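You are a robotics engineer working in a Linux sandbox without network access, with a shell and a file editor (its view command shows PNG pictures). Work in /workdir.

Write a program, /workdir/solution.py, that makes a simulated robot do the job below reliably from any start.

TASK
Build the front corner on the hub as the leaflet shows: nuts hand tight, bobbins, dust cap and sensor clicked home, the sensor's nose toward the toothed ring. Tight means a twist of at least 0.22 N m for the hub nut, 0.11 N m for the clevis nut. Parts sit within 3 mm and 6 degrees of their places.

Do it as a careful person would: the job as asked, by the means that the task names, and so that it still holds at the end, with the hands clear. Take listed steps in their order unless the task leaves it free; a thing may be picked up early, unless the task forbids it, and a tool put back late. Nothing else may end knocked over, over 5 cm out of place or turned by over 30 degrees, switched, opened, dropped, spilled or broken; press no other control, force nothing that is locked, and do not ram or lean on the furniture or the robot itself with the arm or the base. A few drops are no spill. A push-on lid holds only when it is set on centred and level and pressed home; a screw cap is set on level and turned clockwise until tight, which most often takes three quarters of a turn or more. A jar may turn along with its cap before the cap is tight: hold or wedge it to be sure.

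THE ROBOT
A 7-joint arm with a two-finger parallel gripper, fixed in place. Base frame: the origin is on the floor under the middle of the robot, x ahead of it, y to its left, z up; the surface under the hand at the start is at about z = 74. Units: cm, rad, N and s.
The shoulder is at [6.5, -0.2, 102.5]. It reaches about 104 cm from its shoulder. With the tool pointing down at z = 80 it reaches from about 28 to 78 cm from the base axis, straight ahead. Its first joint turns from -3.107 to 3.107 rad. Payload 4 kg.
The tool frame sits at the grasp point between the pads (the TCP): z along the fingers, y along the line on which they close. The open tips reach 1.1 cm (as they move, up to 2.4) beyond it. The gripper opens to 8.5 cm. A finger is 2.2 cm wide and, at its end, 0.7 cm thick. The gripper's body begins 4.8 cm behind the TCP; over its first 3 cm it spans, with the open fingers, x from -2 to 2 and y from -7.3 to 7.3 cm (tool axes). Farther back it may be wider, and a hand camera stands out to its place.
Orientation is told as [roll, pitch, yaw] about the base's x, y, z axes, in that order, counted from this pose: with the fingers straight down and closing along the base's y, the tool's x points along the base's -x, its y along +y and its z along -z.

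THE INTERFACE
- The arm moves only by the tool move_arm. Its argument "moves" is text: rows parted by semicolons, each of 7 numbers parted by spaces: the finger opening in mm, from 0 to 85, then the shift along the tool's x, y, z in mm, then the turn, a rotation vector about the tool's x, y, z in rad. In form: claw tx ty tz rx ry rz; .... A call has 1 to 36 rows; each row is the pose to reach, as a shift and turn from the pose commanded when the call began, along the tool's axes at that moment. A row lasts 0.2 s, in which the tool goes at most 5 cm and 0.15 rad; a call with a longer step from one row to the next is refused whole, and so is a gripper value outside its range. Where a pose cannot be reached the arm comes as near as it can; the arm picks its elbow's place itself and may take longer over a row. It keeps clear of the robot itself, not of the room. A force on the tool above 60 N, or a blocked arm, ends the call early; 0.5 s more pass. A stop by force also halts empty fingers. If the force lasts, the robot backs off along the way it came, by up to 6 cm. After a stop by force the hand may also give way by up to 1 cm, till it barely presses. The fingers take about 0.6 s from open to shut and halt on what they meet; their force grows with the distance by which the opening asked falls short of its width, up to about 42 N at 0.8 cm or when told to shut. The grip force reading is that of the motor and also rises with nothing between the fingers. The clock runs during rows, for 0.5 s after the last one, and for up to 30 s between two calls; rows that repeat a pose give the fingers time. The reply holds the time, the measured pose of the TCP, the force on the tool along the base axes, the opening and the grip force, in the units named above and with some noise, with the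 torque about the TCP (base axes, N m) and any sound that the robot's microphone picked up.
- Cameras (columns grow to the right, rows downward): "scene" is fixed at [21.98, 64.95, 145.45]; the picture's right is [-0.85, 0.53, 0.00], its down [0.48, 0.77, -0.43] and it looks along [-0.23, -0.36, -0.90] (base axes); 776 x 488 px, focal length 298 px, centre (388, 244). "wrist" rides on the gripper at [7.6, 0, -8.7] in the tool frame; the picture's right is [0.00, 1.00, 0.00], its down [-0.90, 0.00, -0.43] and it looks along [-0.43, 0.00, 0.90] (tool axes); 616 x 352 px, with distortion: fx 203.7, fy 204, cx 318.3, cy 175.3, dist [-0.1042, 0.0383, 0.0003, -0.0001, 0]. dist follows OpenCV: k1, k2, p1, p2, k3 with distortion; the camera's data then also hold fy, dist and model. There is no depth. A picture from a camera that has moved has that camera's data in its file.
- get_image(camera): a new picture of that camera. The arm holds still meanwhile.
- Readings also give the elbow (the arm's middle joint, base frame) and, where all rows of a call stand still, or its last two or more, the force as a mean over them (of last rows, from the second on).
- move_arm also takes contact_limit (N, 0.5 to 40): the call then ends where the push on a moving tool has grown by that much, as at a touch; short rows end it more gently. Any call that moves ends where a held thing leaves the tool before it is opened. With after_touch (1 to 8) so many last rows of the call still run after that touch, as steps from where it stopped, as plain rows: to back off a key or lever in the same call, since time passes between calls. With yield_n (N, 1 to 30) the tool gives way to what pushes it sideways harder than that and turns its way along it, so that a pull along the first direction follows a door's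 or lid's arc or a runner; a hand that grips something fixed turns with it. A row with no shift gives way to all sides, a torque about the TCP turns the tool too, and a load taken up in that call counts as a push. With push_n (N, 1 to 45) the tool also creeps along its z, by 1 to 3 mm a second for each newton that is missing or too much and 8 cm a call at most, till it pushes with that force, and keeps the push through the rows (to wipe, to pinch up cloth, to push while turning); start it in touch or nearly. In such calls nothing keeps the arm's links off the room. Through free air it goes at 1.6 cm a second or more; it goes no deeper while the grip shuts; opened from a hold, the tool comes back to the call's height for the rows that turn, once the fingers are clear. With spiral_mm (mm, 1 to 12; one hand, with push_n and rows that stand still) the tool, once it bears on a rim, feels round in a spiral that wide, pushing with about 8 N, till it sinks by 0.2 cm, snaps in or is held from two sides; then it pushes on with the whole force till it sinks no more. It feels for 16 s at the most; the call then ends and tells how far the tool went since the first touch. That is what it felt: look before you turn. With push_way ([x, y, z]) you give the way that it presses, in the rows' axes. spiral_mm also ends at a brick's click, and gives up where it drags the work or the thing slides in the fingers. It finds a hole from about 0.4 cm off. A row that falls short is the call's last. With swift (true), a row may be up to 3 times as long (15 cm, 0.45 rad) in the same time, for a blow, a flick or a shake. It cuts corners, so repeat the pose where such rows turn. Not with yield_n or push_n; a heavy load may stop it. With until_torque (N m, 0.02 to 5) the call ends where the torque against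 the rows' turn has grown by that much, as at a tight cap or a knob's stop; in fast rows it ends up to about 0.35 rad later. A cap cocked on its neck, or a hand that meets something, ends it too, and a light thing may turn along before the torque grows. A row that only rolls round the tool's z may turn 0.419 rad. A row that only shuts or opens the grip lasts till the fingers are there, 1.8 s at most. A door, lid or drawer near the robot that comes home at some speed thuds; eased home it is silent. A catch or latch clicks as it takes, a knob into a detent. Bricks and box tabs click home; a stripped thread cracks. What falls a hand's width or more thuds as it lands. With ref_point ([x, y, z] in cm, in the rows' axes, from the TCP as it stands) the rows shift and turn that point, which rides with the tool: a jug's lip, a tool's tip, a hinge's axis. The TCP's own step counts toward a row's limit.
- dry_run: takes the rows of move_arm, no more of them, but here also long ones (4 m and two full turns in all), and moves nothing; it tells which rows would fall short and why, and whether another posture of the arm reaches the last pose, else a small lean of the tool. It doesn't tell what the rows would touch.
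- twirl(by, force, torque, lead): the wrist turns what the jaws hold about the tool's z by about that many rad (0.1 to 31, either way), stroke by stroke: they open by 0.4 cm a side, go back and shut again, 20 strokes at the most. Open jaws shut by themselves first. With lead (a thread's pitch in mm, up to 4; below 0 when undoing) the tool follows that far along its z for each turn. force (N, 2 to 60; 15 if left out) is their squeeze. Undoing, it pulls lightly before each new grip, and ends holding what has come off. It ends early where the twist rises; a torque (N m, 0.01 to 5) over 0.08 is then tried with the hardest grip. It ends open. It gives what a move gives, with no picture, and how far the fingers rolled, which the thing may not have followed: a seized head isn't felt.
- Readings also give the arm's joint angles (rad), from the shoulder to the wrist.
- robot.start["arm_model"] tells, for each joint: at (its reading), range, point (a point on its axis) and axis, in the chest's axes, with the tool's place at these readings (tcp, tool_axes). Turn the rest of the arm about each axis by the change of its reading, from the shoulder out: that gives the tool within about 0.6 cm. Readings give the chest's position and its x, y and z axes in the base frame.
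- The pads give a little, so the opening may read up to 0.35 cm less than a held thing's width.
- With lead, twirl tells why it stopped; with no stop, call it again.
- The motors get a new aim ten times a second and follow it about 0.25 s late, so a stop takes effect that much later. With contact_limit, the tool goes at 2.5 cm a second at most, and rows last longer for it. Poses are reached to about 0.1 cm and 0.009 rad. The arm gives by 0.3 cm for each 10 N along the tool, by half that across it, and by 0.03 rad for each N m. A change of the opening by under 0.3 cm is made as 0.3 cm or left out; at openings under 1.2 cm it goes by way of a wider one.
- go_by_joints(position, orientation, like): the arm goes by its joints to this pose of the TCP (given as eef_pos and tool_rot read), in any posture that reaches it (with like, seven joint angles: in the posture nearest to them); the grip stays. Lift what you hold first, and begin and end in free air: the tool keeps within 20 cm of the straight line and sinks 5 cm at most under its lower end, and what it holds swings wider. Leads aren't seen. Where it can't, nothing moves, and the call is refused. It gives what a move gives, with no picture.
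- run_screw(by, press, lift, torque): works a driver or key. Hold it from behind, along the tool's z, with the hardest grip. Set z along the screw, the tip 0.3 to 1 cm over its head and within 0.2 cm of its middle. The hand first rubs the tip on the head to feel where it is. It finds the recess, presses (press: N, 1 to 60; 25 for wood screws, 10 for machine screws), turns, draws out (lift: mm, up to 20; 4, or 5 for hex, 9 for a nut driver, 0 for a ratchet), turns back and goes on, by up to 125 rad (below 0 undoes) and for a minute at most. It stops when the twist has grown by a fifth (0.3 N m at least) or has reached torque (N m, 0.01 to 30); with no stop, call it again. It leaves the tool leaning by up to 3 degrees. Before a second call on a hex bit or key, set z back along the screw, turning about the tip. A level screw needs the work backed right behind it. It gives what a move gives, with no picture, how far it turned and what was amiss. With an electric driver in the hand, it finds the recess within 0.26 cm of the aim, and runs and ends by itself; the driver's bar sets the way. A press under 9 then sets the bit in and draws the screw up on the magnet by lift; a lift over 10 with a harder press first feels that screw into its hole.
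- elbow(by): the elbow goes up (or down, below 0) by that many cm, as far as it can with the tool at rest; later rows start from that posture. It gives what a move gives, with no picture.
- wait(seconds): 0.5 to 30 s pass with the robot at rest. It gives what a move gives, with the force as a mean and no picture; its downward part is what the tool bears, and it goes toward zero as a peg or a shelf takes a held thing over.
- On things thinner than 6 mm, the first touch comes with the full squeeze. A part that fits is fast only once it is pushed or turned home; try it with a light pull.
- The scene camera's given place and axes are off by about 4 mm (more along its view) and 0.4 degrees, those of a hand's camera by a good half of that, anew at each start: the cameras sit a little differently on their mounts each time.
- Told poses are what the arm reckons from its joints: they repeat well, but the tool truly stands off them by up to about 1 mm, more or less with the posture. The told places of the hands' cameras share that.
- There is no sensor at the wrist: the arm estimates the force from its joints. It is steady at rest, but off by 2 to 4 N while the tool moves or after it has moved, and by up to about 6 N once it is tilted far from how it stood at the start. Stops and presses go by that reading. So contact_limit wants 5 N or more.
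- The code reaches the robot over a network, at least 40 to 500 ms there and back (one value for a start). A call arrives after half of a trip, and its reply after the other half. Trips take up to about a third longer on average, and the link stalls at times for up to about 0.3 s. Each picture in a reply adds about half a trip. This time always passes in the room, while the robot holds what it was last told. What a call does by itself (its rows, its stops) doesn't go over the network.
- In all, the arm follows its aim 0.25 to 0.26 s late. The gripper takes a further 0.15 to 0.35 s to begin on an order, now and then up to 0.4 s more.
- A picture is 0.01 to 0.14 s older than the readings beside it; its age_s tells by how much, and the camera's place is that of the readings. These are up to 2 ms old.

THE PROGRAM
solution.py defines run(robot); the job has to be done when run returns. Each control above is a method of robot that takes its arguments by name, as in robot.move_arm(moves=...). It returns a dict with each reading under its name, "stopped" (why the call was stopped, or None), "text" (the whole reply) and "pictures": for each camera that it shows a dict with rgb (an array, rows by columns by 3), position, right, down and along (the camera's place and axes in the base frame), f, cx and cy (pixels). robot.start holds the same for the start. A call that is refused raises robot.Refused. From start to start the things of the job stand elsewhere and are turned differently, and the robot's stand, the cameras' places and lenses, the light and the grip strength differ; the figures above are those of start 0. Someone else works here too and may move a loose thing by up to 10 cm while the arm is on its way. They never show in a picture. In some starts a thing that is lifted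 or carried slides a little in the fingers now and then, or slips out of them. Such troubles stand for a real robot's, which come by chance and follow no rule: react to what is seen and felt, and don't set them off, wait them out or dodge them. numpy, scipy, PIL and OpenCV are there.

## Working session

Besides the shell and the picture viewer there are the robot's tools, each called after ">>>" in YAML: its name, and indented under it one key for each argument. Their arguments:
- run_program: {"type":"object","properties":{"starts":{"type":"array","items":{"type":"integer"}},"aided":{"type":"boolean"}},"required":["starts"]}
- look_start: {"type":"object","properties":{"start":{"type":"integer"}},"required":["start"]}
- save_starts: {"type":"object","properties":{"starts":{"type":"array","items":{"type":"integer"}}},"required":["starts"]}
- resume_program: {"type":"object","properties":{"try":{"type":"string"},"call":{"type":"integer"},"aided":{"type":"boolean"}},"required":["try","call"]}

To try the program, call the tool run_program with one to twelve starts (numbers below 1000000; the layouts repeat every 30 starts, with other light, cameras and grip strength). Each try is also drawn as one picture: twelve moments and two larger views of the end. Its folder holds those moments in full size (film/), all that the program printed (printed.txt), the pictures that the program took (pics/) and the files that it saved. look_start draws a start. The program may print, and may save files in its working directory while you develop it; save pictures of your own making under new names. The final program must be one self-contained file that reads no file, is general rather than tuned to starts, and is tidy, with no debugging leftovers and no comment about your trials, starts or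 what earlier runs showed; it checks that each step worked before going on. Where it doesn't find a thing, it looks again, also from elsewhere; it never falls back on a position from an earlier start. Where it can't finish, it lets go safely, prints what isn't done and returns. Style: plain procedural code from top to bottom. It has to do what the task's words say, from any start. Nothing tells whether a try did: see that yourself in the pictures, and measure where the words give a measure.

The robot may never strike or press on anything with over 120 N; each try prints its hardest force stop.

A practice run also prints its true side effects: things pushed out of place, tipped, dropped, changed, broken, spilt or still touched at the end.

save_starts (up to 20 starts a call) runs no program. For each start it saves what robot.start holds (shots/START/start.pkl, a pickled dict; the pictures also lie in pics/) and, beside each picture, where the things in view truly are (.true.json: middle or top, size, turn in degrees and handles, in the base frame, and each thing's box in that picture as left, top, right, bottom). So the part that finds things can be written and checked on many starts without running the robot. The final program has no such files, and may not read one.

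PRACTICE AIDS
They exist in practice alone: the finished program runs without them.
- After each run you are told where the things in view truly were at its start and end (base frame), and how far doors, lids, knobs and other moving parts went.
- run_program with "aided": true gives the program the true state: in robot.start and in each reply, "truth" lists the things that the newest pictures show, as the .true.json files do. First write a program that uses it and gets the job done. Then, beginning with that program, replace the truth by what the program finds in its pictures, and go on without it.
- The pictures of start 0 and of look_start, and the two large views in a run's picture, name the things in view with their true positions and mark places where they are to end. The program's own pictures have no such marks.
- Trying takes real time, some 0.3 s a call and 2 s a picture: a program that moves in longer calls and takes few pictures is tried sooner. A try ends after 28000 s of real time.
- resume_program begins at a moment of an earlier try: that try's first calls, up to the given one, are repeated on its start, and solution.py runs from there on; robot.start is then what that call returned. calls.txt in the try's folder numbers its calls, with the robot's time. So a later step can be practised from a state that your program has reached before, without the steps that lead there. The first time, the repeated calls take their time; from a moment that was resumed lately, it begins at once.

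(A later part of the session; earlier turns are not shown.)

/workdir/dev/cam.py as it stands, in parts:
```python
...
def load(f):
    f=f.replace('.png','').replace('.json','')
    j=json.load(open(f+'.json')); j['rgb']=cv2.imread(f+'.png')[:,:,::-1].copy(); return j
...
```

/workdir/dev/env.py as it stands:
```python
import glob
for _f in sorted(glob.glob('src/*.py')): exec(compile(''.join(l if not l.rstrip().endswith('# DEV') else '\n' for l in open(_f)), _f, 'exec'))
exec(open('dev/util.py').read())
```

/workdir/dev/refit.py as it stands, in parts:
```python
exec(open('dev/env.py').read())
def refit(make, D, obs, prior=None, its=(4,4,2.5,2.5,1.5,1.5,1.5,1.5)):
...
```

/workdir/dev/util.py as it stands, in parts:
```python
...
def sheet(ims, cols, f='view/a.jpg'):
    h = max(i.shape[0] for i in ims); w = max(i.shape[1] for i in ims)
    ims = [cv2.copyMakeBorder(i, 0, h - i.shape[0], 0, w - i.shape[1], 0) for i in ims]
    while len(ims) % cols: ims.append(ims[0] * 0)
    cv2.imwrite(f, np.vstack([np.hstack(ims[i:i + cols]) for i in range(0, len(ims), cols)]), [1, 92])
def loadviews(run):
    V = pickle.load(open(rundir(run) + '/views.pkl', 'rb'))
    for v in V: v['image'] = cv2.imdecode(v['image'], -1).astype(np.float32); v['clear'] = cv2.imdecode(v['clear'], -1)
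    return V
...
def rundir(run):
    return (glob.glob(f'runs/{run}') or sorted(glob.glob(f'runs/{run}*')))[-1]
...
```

>>> run_program:
  starts: [1,2,3,10]

```text
start 1: the program ran to its end; ended at 471 s after 213 calls; force stops 0; side effects: fc bobbin5 is still touched; picture: runs/033_start1/film.png
truly, at the start (base frame, cm): floating brake disc middle [26.7, 67.6, 75.8], turned -31.0 degrees; seal ring middle [27.4, 46.4, 74.4], turned -47.0 degrees; wheel bearing middle [39.3, 57.1, 74.6], turned 170.0 degrees; bearing spacer middle [32.7, 38.8, 74.7], turned -138.0 degrees; front upright middle [75.8, 28.2, 76.9], turned -33.0 degrees; wheel bearing middle [37.1, 29.8, 74.6], turned 41.0 degrees; toothed speed ring middle [45.0, 22.9, 74.5], turned 118.0 degrees; camber shim middle [65.5, 10.0, 75.3], turned 47.0 degrees; ball joint clevis middle [75.5, -3.2, 74.6], turned -150.0 degrees; drive bobbin middle [11.0, 53.4, 75.4], turned -49.0 degrees; drive bobbin middle [13.8, 50.2, 75.4], turned -49.0 degrees; drive bobbin middle [16.5, 47.0, 75.4], turned -49.0 degrees; drive bobbin middle [14.2, 56.2, 75.4], turned -49.0 degrees; drive bobbin middle [17.0, 53.0, 75.4], turned -49.0 degrees; drive bobbin middle [19.7, 49.8, 75.4], turned -49.0 degrees; hub nut middle [55.9, 10.7, 74.6], turned -25.0 degrees
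truly, at the end (base frame, cm): floating brake disc middle [48.1, 41.0, 78.4], turned -105.0 degrees; seal ring middle [27.4, 46.4, 74.4], turned -47.0 degrees; wheel bearing middle [39.3, 57.1, 74.6], turned 170.0 degrees; bearing spacer middle [32.7, 38.8, 74.7], turned -138.0 degrees; front upright middle [75.8, 28.2, 76.9], turned -33.0 degrees; wheel bearing middle [37.1, 29.8, 74.6], turned 41.0 degrees; toothed speed ring middle [45.0, 22.9, 74.5], turned 118.0 degrees; camber shim middle [65.5, 10.0, 75.3], turned 47.0 degrees; ball joint clevis middle [75.5, -3.2, 74.6], turned -150.0 degrees; drive bobbin middle [52.0, 45.0, 78.7], turned -92.0 degrees; drive bobbin middle [13.8, 50.2, 75.4], turned -49.0 degrees; drive bobbin middle [16.5, 47.1, 75.4], turned -49.0 degrees; drive bobbin middle [42.7, 42.5, 78.7], turned -65.0 degrees; drive bobbin middle [53.5, 39.6, 78.7], turned -67.0 degrees; drive bobbin middle [44.1, 37.1, 80.0], turned -39.0 degrees; hub nut middle [55.9, 10.7, 74.6], turned -25.0 degrees
Setback: the arm was stopped on its way.
Setback: the bobbin is not in the fingers as it was.
Setback: the bobbin is not in the fingers as it was.
Setback: the arm was stopped on its way.
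Setback: the bobbin is not in the fingers as it was.
Stopped: the bobbin could not be fitted.
Not fitted: bobbin, bobbin, bobbin, seal ring, bearing, spacer, upright, bearing, toothed ring, hub nut, dust cap, sensor, shim, clevis, clevis nut, clevis nut

start 2: the program ran to its end; ended at 451 s after 240 calls; force stops 0; side effects: none; picture: runs/033_start2/film.png
truly, at the start (base frame, cm): floating brake disc middle [17.7, 75.2, 75.8], turned -47.0 degrees; seal ring middle [10.1, 54.9, 74.4], turned -45.0 degrees; wheel bearing middle [29.2, 37.8, 74.6], turned -164.0 degrees; bearing spacer middle [19.6, 52.1, 74.7], turned 141.0 degrees; front upright middle [62.7, 38.2, 76.9], turned -13.0 degrees; wheel bearing middle [29.0, 65.4, 74.6], turned -126.0 degrees; toothed speed ring middle [40.0, 30.6, 74.5], turned -38.0 degrees; camber shim middle [61.2, 19.0, 75.3], turned 43.0 degrees; ball joint clevis middle [66.7, 12.5, 74.6], turned -33.0 degrees; drive bobbin middle [-3.1, 66.4, 75.4], turned -27.0 degrees; drive bobbin middle [0.6, 64.5, 75.4], turned -27.0 degrees; drive bobbin middle [4.3, 62.6, 75.4], turned -27.0 degrees; drive bobbin middle [-1.2, 70.2, 75.4], turned -27.0 degrees; drive bobbin middle [2.5, 68.2, 75.4], turned -27.0 degrees; drive bobbin middle [6.3, 66.3, 75.4], turned -27.0 degrees; hub nut middle [45.8, 22.4, 74.6], turned -46.0 degrees
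truly, at the end (base frame, cm): floating brake disc middle [37.5, 51.6, 78.4], turned -105.0 degrees; seal ring middle [49.4, 53.5, 75.0], turned -161.0 degrees; wheel bearing middle [29.2, 37.8, 74.6], turned -164.0 degrees; bearing spacer middle [19.6, 52.1, 74.7], turned 141.0 degrees; front upright middle [62.7, 38.2, 76.9], turned -13.0 degrees; wheel bearing middle [29.0, 65.4, 74.6], turned -126.0 degrees; toothed speed ring middle [40.0, 30.6, 74.5], turned -38.0 degrees; camber shim middle [61.2, 19.0, 75.3], turned 43.0 degrees; ball joint clevis middle [66.7, 12.5, 74.6], turned -33.0 degrees; drive bobbin middle [38.9, 46.2, 78.7], turned -28.0 degrees; drive bobbin middle [33.5, 47.7, 78.7], turned -82.0 degrees; drive bobbin middle [32.1, 53.1, 78.7], turned -12.0 degrees; drive bobbin middle [42.9, 50.2, 78.7], turned -27.0 degrees; hub nut middle [45.8, 22.4, 74.6], turned -46.0 degrees; dust cap middle [48.9, 32.5, 74.7], turned -38.0 degrees; speed sensor middle [53.6, 27.2, 76.3], turned -34.0 degrees
Setback: the arm was stopped on its way.
Setback: the arm was stopped on its way.
Setback: the seal ring is not in the fingers as it was.
Setback: the seal ring is not in the fingers as it was.
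Setback: the seal ring is not in the fingers as it was.
Stopped: the seal ring could not be fitted.
Not fitted: seal ring, bearing, spacer, upright, bearing, toothed ring, hub nut, dust cap, sensor, shim, clevis, clevis nut, clevis nut

start 3: the program ran to its end; ended at 484 s after 232 calls; force stops 0; side effects: fc bobbin1 is still touched; picture: runs/033_start3/film.png
truly, at the start (base frame, cm): floating brake disc middle [16.5, 63.0, 75.8], turned -52.0 degrees; seal ring middle [10.1, 42.6, 74.4], turned -31.0 degrees; wheel bearing middle [27.7, 51.8, 74.6], turned -127.0 degrees; bearing spacer middle [18.8, 35.2, 74.7], turned -57.0 degrees; front upright middle [72.8, 16.4, 76.9], turned -2.0 degrees; wheel bearing middle [24.4, 28.5, 74.6], turned -171.0 degrees; toothed speed ring middle [36.3, 15.1, 74.5], turned -28.0 degrees; camber shim middle [49.8, 5.1, 75.3], turned 75.0 degrees; ball joint clevis middle [58.8, -7.2, 74.6], turned -141.0 degrees; hub nut middle [51.4, 17.4, 74.6], turned -39.0 degrees; dust cap middle [31.1, 23.0, 74.7], turned -44.0 degrees; speed sensor middle [57.0, 27.3, 76.3], turned -55.0 degrees; clevis nut middle [59.0, 6.9, 74.5], turned -63.0 degrees; clevis nut middle [64.8, 0.3, 74.5], turned -23.0 degrees; sensor rest middle [57.2, 27.0, 74.8], turned -55.0 degrees; shim rest middle [49.8, 5.1, 74.6], turned -15.0 degrees
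truly, at the end (base frame, cm): floating brake disc middle [37.5, 37.5, 78.4], turned -105.0 degrees; seal ring middle [10.1, 42.6, 74.4], turned -31.0 degrees; wheel bearing middle [27.7, 51.8, 74.6], turned -127.0 degrees; bearing spacer middle [18.8, 35.2, 74.7], turned -57.0 degrees; front upright middle [72.8, 16.4, 76.9], turned -2.0 degrees; wheel bearing middle [24.4, 28.5, 74.6], turned -171.0 degrees; toothed speed ring middle [36.3, 15.1, 74.5], turned -28.0 degrees; camber shim middle [49.8, 5.1, 75.3], turned 75.0 degrees; ball joint clevis middle [58.8, -7.2, 74.6], turned -141.0 degrees; drive bobbin middle [32.1, 38.9, 78.7], turned -129.0 degrees; drive bobbin middle [33.6, 33.6, 80.1], turned -101.0 degrees; drive bobbin middle [1.1, 48.0, 75.4], turned -69.0 degrees; drive bobbin middle [42.9, 36.0, 78.7], turned -86.0 degrees; drive bobbin middle [21.2, 50.2, 74.9], turned 144.0 degrees; drive bobbin middle [41.4, 41.4, 78.7], turned -70.0 degrees; hub nut middle [51.4, 17.4, 74.6], turned -39.0 degrees
Setback: the arm was stopped on its way.
Setback: the bobbin is not in the fingers as it was.
Setback: the bobbin is not in the fingers as it was.
Setback: the bobbin is not in the fingers as it was.
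Setback: the bobbin is not in the fingers as it was.
Stopped: the bobbin could not be fitted.
Not fitted: bobbin, bobbin, bobbin, seal ring, bearing, spacer, upright, bearing, toothed ring, hub nut, dust cap, sensor, shim, clevis, clevis nut, clevis nut

start 10: the program ran to its end; ended at 312 s after 89 calls; force stops 0; side effects: none; picture: runs/033_start10/film.png
truly, at the start (base frame, cm): floating brake disc middle [26.3, 72.8, 75.8], turned -55.0 degrees; seal ring middle [21.6, 53.2, 74.4], turned -80.0 degrees; wheel bearing middle [37.4, 60.4, 74.6], turned -110.0 degrees; bearing spacer middle [52.5, 20.6, 74.7], turned -16.0 degrees; front upright middle [75.6, 37.7, 76.9], turned 127.0 degrees; wheel bearing middle [48.3, 69.2, 74.6], turned 115.0 degrees; toothed speed ring middle [46.3, 29.2, 74.5], turned -72.0 degrees; camber shim middle [71.5, 13.7, 75.3], turned 43.0 degrees; ball joint clevis middle [59.6, 14.9, 74.6], turned 108.0 degrees; drive bobbin middle [6.7, 64.1, 75.4], turned -41.0 degrees; drive bobbin middle [9.9, 61.3, 75.4], turned -41.0 degrees; drive bobbin middle [13.0, 58.5, 75.4], turned -41.0 degrees; drive bobbin middle [9.5, 67.2, 75.4], turned -41.0 degrees; drive bobbin middle [12.7, 64.4, 75.4], turned -41.0 degrees; drive bobbin middle [15.8, 61.7, 75.4], turned -41.0 degrees; hub nut middle [65.5, 24.9, 74.6], turned -14.0 degrees
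truly, at the end (base frame, cm): floating brake disc middle [25.1, 69.3, 75.5], turned -67.0 degrees; seal ring middle [21.6, 53.2, 74.4], turned -80.0 degrees; wheel bearing middle [37.4, 60.4, 74.6], turned -110.0 degrees; bearing spacer middle [52.5, 20.6, 74.7], turned -16.0 degrees; front upright middle [75.6, 37.7, 76.9], turned 127.0 degrees; wheel bearing middle [48.3, 69.2, 74.6], turned 115.0 degrees; toothed speed ring middle [46.3, 29.2, 74.5], turned -72.0 degrees; camber shim middle [71.5, 13.7, 75.3], turned 43.0 degrees; ball joint clevis middle [59.6, 14.9, 74.6], turned 108.0 degrees; drive bobbin middle [9.9, 61.3, 75.4], turned -41.0 degrees; drive bobbin middle [13.0, 58.5, 75.4], turned -41.0 degrees; drive bobbin middle [15.8, 61.7, 75.4], turned -41.0 degrees; hub nut middle [65.5, 24.9, 74.6], turned -14.0 degrees; dust cap middle [58.8, 27.6, 74.7], turned 21.0 degrees; speed sensor middle [63.5, 33.7, 76.3], turned -43.0 degrees; disc rest middle [26.2, 73.9, 74.8], turned -61.0 degrees
Setback: the arm was stopped on its way.
Setback: the arm was stopped on its way.
Setback: the brake disc is not where it was seen.
Setback: the brake disc is not where it was seen.
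Stopped: the brake disc could not be fitted.
Not fitted: brake disc, bobbin, bobbin, bobbin, bobbin, bobbin, bobbin, seal ring, bearing, spacer, upright, bearing, toothed ring, hub nut, dust cap, sensor, shim, clevis, clevis nut, clevis nut
```

```bash
cd /workdir && ./R 033 | cut -c1-700; for s in 1 2 3 10; do echo; echo start $s; grep -B3 'left the tool' runs/033_start$s/log.txt | grep -v 'miss\|picture' | sed -E 's/ M=[^ ]+//; s/ q3=[^ ]+//' | cut -c1-220; done
```

```text
##### runs/033_start1
0 brake disc: #31 <stopped in row 5: the held thing left the tool; the commanded pose is > #31 SETBACK the arm was stopped on its way #31 <stopped on its way> h h =0.97(0.4 -0.1 0.4) yaw0.0 
1 bobbin: H0.89[-0.9 1.7 24 3] h h L-1.5 T1.1 snap T0.0 =0.99(-0.6 -0.4 -2.1) 
2 bobbin: H0.9[-0.9 1.5 25 -3] h L-0.1 T1.1 snap T0.0 =1.0(0.2 0.3 -1.7) 
3 bobbin: h H0.86[1.7 -1.0 62 32] h h h L0.7 T1.4 snap T-0.1 =0.93(-0.0 -0.1 -0.1) 
4 bobbin: H0.88[-0.7 1.8 24 204] H0.46[-2.6 -1.1 506 246] #157 SETBACK the bobbin is not in the fingers as it was h H0.86[-0.9 1.3 21 6] H0.4[-3.1 -1.3 481 65] #178 SETBACK the bobbin is not in the fingers as it was h #183 <stopped in row 4: the held thing left the tool; the commanded pose is > #183 SETBACK the arm was stopped on its way #183 <stopped on its way> H0.86[-0.7 1.2 22 -3] H0.38[7.5 -0.7 575 159] #211 SETBACK the bobbin is not in the fingers as it was
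211 146 real 423
##### runs/033_start10
0 brake disc: #31 <stopped in row 4: the held thing left the tool; the commanded pose is > #31 SETBACK the arm was stopped on its way #31 <stopped on its way> c0.5 #54 <stopped in row 3: the held thing left the tool; the commanded pose is > #54 SETBACK the arm was stopped on its way #54 <stopped on its way> c0.11 #70 SETBACK the brake disc is not where it was seen c0.11 #87 SETBACK the brake disc is not where it was seen
87 23 real 135
##### runs/033_start2
0 brake disc: #31 <stopped in row 3: the held thing left the tool; the commanded pose is > #31 SETBACK the arm was stopped on its way #31 <stopped on its way> h h =0.98(0.4 -0.5 -0.1) yaw0.001 
1 bobbin: H0.96[-0.7 1.3 3 2] h h h L0.8 T1.7 snap T0.3 =0.91(0.0 0.1 1.6) 
2 bobbin: h h L0.6 T1.8 snap T0.4 =0.98(-0.6 0.0 1.2) 
3 bobbin: h h L0.8 T1.8 snap T0.3 =0.98(-0.6 -0.0 0.4) 
4 bobbin: h h L0.6 T1.8 snap T0.4 =0.97(-0.5 -0.2 1.0) 
5 bobbin: h h L0.5 T1.5 snap T0.4 =0.96(-0.2 0.0 0.6) 
6 bobbin: h h L0.2 T1.6 snap T0.4 =1.0(-0.2 0.0 0.6) 
7 seal ring: h h L37.2 L35.5 H0.96[-2.5 1.2 -143 4] h L37.1 L36.8 #230 <stopped in row 10: the held thing left the tool; the commanded pose is> #230 SETBACK the arm was stopped on its way #230 <stopped on its way> H0.13[3.6 -0.2 308 120] #232 SETBACK the seal ring is not in the fingers as it was H0.11[-4.8 -5.5 -399 165] #235 SETBACK the seal ring is not in the fingers as it was H0.09[-11.5 -1.7 -175 46] #238 SETBACK the seal ring is not in the fingers as it was
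238 208 real 520
##### runs/033_start3
0 brake disc: h h =0.97(0.4 -1.1 0.2) yaw-0.003 
1 bobbin: H0.94[-0.8 3.3 -1 -0] h L5.5 L5.4 H0.88[-0.0 -0.2 0 200] h h L5.5 L5.4 H0.81[-0.1 -0.4 -9 -1] h h L-1.5 T2.0 snap T0.8 =0.93(-0.7 -0.2 -0.9) 
2 bobbin: h h L4.0 L0.2 T2.4 snap T0.7 =1.0(0.2 0.3 -1.6) 
3 bobbin: thud #116 <stopped in row 15: the held thing left the tool; the commanded pose is> #116 SETBACK the arm was stopped on its way #116 <stopped on its way> H0.98[-1.0 1.5 3 1] h H0.82[-1.4 0.9 -46 -3] L-1.4 T2.1 snap T0.8 =1.0(-0.7 0.1 -1.2) 
4 bobbin: H0.94[-1.1 1.6 12 2] H0.4[2.3 0.2 622 99] #170 SETBACK the bobbin is not in the fingers as it was h h H0.4[-1.2 0.1 -95 1] #190 SETBACK the bobbin is not in the fingers as it was h H0.94[-0.9 2.1 1 0] H0.41[-4.1 -0.5 477 100] #211 SETBACK the bobbin is not in the fingers as it was h h H0.39[-3.8 -0.8 495 -69] #230 SETBACK the bobbin is not in the fingers as it was
230 159 real 436

start 1
  #29 t=91 set_claw<take p=-268.7,53.9,34.4 w=-0.14 F=-1.7,-0.7,1.0 o=34.4 g=36 
  #30 t=93 move<take p=-268.7,54.3,59.1 w=-0.14 F=-0.9,-0.2,-5.9 o=34.4 g=36 
  #31 t=95 move<travel p=-268.3,53.6,173.0 w=-0.14 F=-0.5,0.8,0.4 o=0.0 g=29 stopped in row 5: the held thing left the tool; the commanded pose is now the measured one
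--
    held bobbin 0.92 [-1.06 -0.11  1.09 -0.94 -1.2  -0.1 ] [-0.92 -0.11 37.25]
      closely [-0.4  -0.15  0.16  0.19  0.2  -0.11]
  #183 t=389 move<settle p=-263.0,-138.6,71.2 w=-0.25 F=-0.2,-0.1,1.2 o=0.0 g=26 stopped in row 4: the held thing left the tool; the commanded pose is now the measured one

start 2
  #29 t=84 set_claw<take p=-379.1,22.0,37.7 w=-0.73 F=0.9,0.1,-1.0 o=34.6 g=40 
  #30 t=87 move<take p=-378.5,21.4,63.0 w=-0.74 F=-0.1,0.4,-4.0 o=32.3 g=41 
  #31 t=88 move<travel p=-377.6,21.3,122.1 w=-0.75 F=0.1,-0.1,-0.8 o=0.0 g=29 stopped in row 3: the held thing left the tool; the commanded pose is now the measured one
--
    left 37.1
  #229 t=436 lower<slide_on p=0.1,-1.1,127.6 w=0.03 F=-0.4,0.1,0.3 o=50.2 g=25 stopped in row 2: touch
    left 36.8
  #230 t=438 move<put_on p=-0.6,-1.1,176.4 w=0.03 F=1.1,0.6,-1.4 o=43.3 g=0 stopped in row 10: the held thing left the tool; the commanded pose is now the measured one

start 3
  #114 t=235 set_claw<take p=-352.0,-128.3,40.2 w=-1.09 F=0.2,0.2,0.7 o=18.9 g=29 
  #115 t=237 move<take p=-352.0,-128.6,64.7 w=-1.09 F=1.4,-1.3,0.8 o=18.9 g=28 
  #116 t=241 move<travel p=-111.7,-2.2,200.6 w=-0.39 F=0.8,-1.4,1.3 o=0.0 g=20 heard: thud | stopped in row 15: the held thing left the tool; the commanded pose is now the measured one

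start 10
  #29 t=96 set_claw<take p=-401.5,26.4,36.8 w=-0.76 F=-1.3,1.8,0.3 o=34.6 g=32 
  #30 t=99 move<take p=-400.7,25.9,61.8 w=-0.76 F=-2.9,2.3,-7.0 o=33.4 g=32 
  #31 t=101 move<travel p=-400.1,25.6,153.7 w=-0.77 F=-3.2,0.8,-2.4 o=0.0 g=26 stopped in row 4: the held thing left the tool; the commanded pose is now the measured one
--
  #52 t=176 set_claw<take p=-311.4,66.8,37.1 w=1.09 F=-2.3,1.8,1.3 o=34.6 g=32 
  #53 t=179 move<take p=-311.3,67.0,61.9 w=1.09 F=-2.3,2.6,-5.8 o=32.7 g=28 
  #54 t=180 move<travel p=-311.0,64.8,118.4 w=1.09 F=-3.7,1.2,1.2 o=0.0 g=25 stopped in row 3: the held thing left the tool; the commanded pose is now the measured one
```

```bash
cd /workdir && grep -n 'picture\|SETBACK\|== ' runs/033_start1/log.txt | sed -n 12,48p | cut -c1-70 | tr '\n' ';'; echo; grep -n 'picture' runs/033_start2/log.txt | tail -12 | cut -c1-70| tr '\n' ';'; echo;  grep -n 'picture' runs/033_start10/log.txt | tail -32 | cut -c1-70| tr '\n' ';'; grep 'plan brake' runs/033*/log.txt; cat > dev/m.py <<'E'
# python dev/m.py cols scale run:idx[:x0,y0,x1,y1] ... : pictures of several runs
exec(open('dev/env.py').read())
C={}; ims=[]; sc=float(sys.argv[2])
for a in sys.argv[3:]:
    r,i,*b=a.split(':'); C[r]=C.get(r) or pickle.load(open(rundir(r)+'/views.pkl','rb')); v=C[r][int(i)]
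    im=cv2.imdecode(v['image'],-1)[:,:,::-1]; k=sc
    if b: x0,y0,x1,y1=map(int,b[0].split(',')); im=im[y0:y1,x0:x1]; k=min(616*sc/(x1-x0),352*sc/(y1-y0))
    im=cv2.resize(im,None,fx=k,fy=k,interpolation=cv2.INTER_CUBIC).copy()
    cv2.putText(im,f"{r} {i} {v['tag']}",(4,14),0,0.45,(0,255,255),1,cv2.LINE_AA); ims.append(im)
sheet(ims,int(sys.argv[1]))
E
```

```text
42:== 0 brake disc: resume at call 23 real 130;45:  #25 picture 11 look_closely<take;55:SETBACK the arm was stopped on its way;56:  #32 picture 12 do_step;60:  #36 picture 13 survey<find_part;62:  #38 picture 14 survey<find_part;64:  #40 picture 15 survey<find_part;66:  #42 picture 16 survey<find_part;68:  #44 picture 17 survey<find_part;70:  #46 picture 18 survey<find_part;86:  #48 picture 19 look_closely<take;96:  #55 picture 20 line_up<put_on;108:  #60 picture 21 line_up<put_on;116:  #64 picture 22 inspect<fit_part;118:== 1 bobbin: resume at call 64 real 288;121:  #66 picture 23 look_closely<take;131:  #73 picture 24 line_up<put_on;142:  #78 picture 25 line_up<put_on;151:  #81 picture 26 line_up<put_on;168:  #91 picture 27 inspect<fit_part;170:== 2 bobbin: resume at call 91 real 331;173:  #93 picture 28 look_closely<take;183:  #100 picture 29 line_up<put_on;191:  #103 picture 30 line_up<put_on;209:  #114 picture 31 inspect<fit_part;211:== 3 bobbin: resume at call 114 real 372;214:  #116 picture 32 look_closely<take;224:  #123 picture 33 line_up<put_on;236:  #128 picture 34 line_up<put_on;244:  #131 picture 35 line_up<put_on;251:  #133 picture 36 line_up<put_on;258:  #135 picture 37 line_up<put_on;277:  #146 picture 38 inspect<fit_part;279:== 4 bobbin: resume at call 146 real 423;282:  #148 picture 39 look_closely<take;292:  #155 picture 40 line_up<put_on;299:  #158 picture 41 line_up<put_on;
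386:  #210 picture 49 look_closely<take;396:  #217 picture 50 line_up<put_on;404:  #220 picture 51 line_up<put_on;414:  #224 picture 52 line_up<put_on;421:  #227 picture 53 line_up<put_on;432:  #231 picture 54 do_step;434:  #233 picture 55 lay_down<regroup;437:  #234 picture 56 do_step;439:  #236 picture 57 lay_down<regroup;442:  #237 picture 58 do_step;444:  #239 picture 59 lay_down<regroup;447:  #240 picture 60 do_step;
16:  #13 picture 5 survey<prepare;18:  #15 picture 6 survey<prepare;20:  #17 picture 7 survey<prepare;22:  #19 picture 8 survey<prepare;24:  #21 picture 9 survey<prepare;26:  #23 picture 10 survey<prepare;45:  #25 picture 11 look_closely<take;56:  #32 picture 12 do_step;60:  #36 picture 13 survey<find_part;62:  #38 picture 14 survey<find_part;64:  #40 picture 15 survey<find_part;66:  #42 picture 16 survey<find_part;68:  #44 picture 17 survey<find_part;70:  #46 picture 18 survey<find_part;86:  #48 picture 19 look_closely<take;97:  #55 picture 20 do_step;101:  #59 picture 21 survey<find_part;103:  #61 picture 22 survey<find_part;105:  #63 picture 23 survey<find_part;107:  #65 picture 24 survey<find_part;109:  #67 picture 25 survey<find_part;111:  #69 picture 26 survey<find_part;127:  #71 picture 27 look_closely<take;130:  #72 picture 28 do_step;134:  #76 picture 29 survey<find_part;136:  #78 picture 30 survey<find_part;138:  #80 picture 31 survey<find_part;140:  #82 picture 32 survey<find_part;142:  #84 picture 33 survey<find_part;144:  #86 picture 34 survey<find_part;160:  #88 picture 35 look_closely<take;163:  #89 picture 36 do_step;runs/033_start1/log.txt:    plan brake disc 14.2 lean 0.0 42.5
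runs/033_start1/log.txt:    plan brake disc 14.0 lean 0.0 42.5
runs/033_start1/log.txt:    plan brake disc 10.1 lean 0.0 50.5
runs/033_start1/log.txt:    plan brake disc 9.4 lean 0.0 50.5
runs/033_start10/log.txt:    plan brake disc 13.4 lean 0.42 42.5
runs/033_start10/log.txt:    plan brake disc 12.3 lean 0.42 42.5
runs/033_start10/log.txt:    plan brake disc 12.2 lean 0.72 50.5
runs/033_start10/log.txt:    plan brake disc 10.4 lean 0.72 50.5
runs/033_start10/log.txt:    plan brake disc 11.3 lean 0.0 50.5
runs/033_start10/log.txt:    plan brake disc 10.8 lean 0.0 50.5
runs/033_start2/log.txt:    plan brake disc 13.2 lean 0.42 42.5
runs/033_start2/log.txt:    plan brake disc 12.5 lean 0.42 42.5
runs/033_start2/log.txt:    plan brake disc 10.2 lean 0.0 50.5
runs/033_start2/log.txt:    plan brake disc 9.6 lean 0.0 50.5
runs/033_start3/log.txt:    plan brake disc 14.5 lean 0.0 42.5
runs/033_start3/log.txt:    plan brake disc 14.5 lean 0.0 42.5
```

```bash
cd /workdir && python3 dev/m.py 3 1 033_start1:11 033_start1:12 033_start1:19 033_start1:41 033_start2:53 033_start2:54 033_start10:11 033_start10:19 033_start10:27; sed -n 46,54p runs/033_start1/log.txt | cut -c1-150;  sed -n 89,97p runs/033_start1/log.txt | cut -c1-150; sed -n 89,97p runs/033_start2/log.txt | cut -c1-150;  sed -n 49,57p runs/033_start3/log.txt | cut -c1-150
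```

```text
    close brake disc [(0.75, array([-0.11, -0.14, -0.1 , -0.  , -0.  ,  0.  ]))]
    plan brake disc 14.0 lean 0.0 42.5
  #26 t=86 move<take p=-268.8,54.3,69.7 w=-0.14 F=-0.1,-0.1,0.6 M=0.06,0.04,-0.10 o=42.8 g=0 q3=0.3 
  #27 t=88 move<take p=-268.6,54.0,57.0 w=-0.14 F=-0.1,-0.1,0.6 M=0.02,0.11,-0.19 o=42.8 g=0 q3=0.3 
  #28 t=89 lower<take p=-268.4,54.1,34.1 w=-0.14 F=-0.9,-0.5,0.8 M=0.07,-0.16,0.00 o=42.8 g=0 q3=0.3 
    miss [ 0.18 -0.41 -0.52 -2.94  3.9  -1.65]
  #29 t=91 set_claw<take p=-268.7,53.9,34.4 w=-0.14 F=-1.7,-0.7,1.0 M=0.27,-0.17,0.05 o=34.4 g=36 q3=0.3 
  #30 t=93 move<take p=-268.7,54.3,59.1 w=-0.14 F=-0.9,-0.2,-5.9 M=0.18,-0.63,-0.04 o=34.4 g=36 q3=0.4 
  #31 t=95 move<travel p=-268.3,53.6,173.0 w=-0.14 F=-0.5,0.8,0.4 M=-0.04,0.01,-0.09 o=0.0 g=29 q3=0.3 stopped in row 5: the held thing left the tool;
  #49 t=156 move<take p=-257.9,59.2,69.8 w=-0.10 F=-0.9,-0.5,-0.8 M=0.17,-0.04,0.02 o=50.4 g=0 q3=0.5 
  #50 t=157 move<take p=-257.8,60.2,56.7 w=-0.10 F=-0.4,-0.3,0.7 M=0.05,0.04,-0.00 o=50.4 g=0 q3=0.5 
  #51 t=159 lower<take p=-258.7,60.0,33.9 w=-0.10 F=-0.1,-0.4,0.0 M=0.23,-0.01,-0.02 o=50.4 g=0 q3=0.5 
    miss [-0.28  0.55 -0.64 -0.6   5.93  2.06]
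  #52 t=161 set_claw<take p=-258.5,60.2,34.3 w=-0.10 F=-0.7,-0.6,-0.3 M=0.38,-0.13,0.11 o=34.4 g=36 q3=0.5 
  #53 t=163 move<take p=-258.5,59.8,59.3 w=-0.10 F=1.2,0.2,-5.5 M=0.16,-0.13,0.00 o=34.4 g=36 q3=0.5 
  #54 t=168 move<travel p=36.7,-63.4,198.4 w=-0.97 F=0.3,0.3,-5.1 M=-0.42,-0.13,-0.08 o=34.4 g=35 q3=0.8 
  #55 picture 20 line_up<put_on
    held brake disc 0.94 [-0.12 -0.13 -0.4  -4.47  2.53  2.37] [ -0.37 -72.88  19.14]
  #49 t=147 move<take p=-218.6,-1.2,69.5 w=-0.77 F=1.3,-0.2,-0.3 M=-0.08,0.18,0.07 o=50.5 g=0 q3=0.5 
  #50 t=149 move<take p=-218.2,-1.6,57.6 w=-0.77 F=0.1,-1.0,1.0 M=0.09,0.06,-0.02 o=50.5 g=0 q3=0.5 
  #51 t=150 lower<take p=-218.1,-1.4,34.6 w=-0.77 F=-0.4,-0.5,1.6 M=-0.01,0.05,0.11 o=50.5 g=0 q3=0.5 
    miss [ 0.4  -0.31 -0.28  2.89  6.04 -0.18]
  #52 t=152 set_claw<take p=-218.3,-1.3,34.8 w=-0.77 F=0.4,0.4,-0.7 M=0.02,0.09,0.19 o=34.6 g=40 q3=0.5 
  #53 t=154 move<take p=-218.4,-2.2,58.9 w=-0.77 F=0.1,0.3,-7.4 M=-0.28,-0.41,-0.14 o=34.6 g=41 q3=0.5 
  #54 t=160 move<travel p=35.6,64.3,201.1 w=0.88 F=0.4,0.6,-5.5 M=0.21,-0.25,-0.05 o=34.6 g=41 q3=0.3 
  #55 picture 20 line_up<put_on
    held brake disc 0.92 [ 0.14 -0.17 -0.14 -9.49  3.99  4.82] [ -0.08 -72.92  19.62]
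  #27 t=88 move<take p=-256.2,23.0,56.6 w=-0.65 F=-0.3,0.1,1.9 M=0.12,-0.09,0.05 o=42.3 g=0 q3=0.4 
  #28 t=90 lower<take p=-256.6,23.3,35.6 w=-0.65 F=-0.3,-0.4,3.3 M=0.30,-0.12,-0.03 o=42.3 g=0 q3=0.4 
    miss [ 0.16 -0.46  0.64  3.25  0.15 -1.85]
  #29 t=92 set_claw<take p=-256.4,23.3,35.7 w=-0.65 F=-0.4,-0.1,3.2 M=0.33,-0.22,0.04 o=34.5 g=29 q3=0.4 
  #30 t=94 move<take p=-256.3,23.4,59.8 w=-0.65 F=0.2,0.5,-4.0 M=-0.16,-0.44,-0.12 o=34.5 g=29 q3=0.5 
  #31 t=99 move<travel p=36.7,64.0,199.0 w=1.04 F=0.0,-0.6,-4.9 M=0.30,-0.23,-0.07 o=34.5 g=29 q3=0.2 
  #32 picture 12 line_up<put_on
    held brake disc 0.93 [-0.05  0.05 -0.41 -2.77 -0.74 -4.18] [ -0.08 -72.7   19.96]
      closely [-0.06  0.05 -0.39 -2.56 -0.61 -4.05]
```

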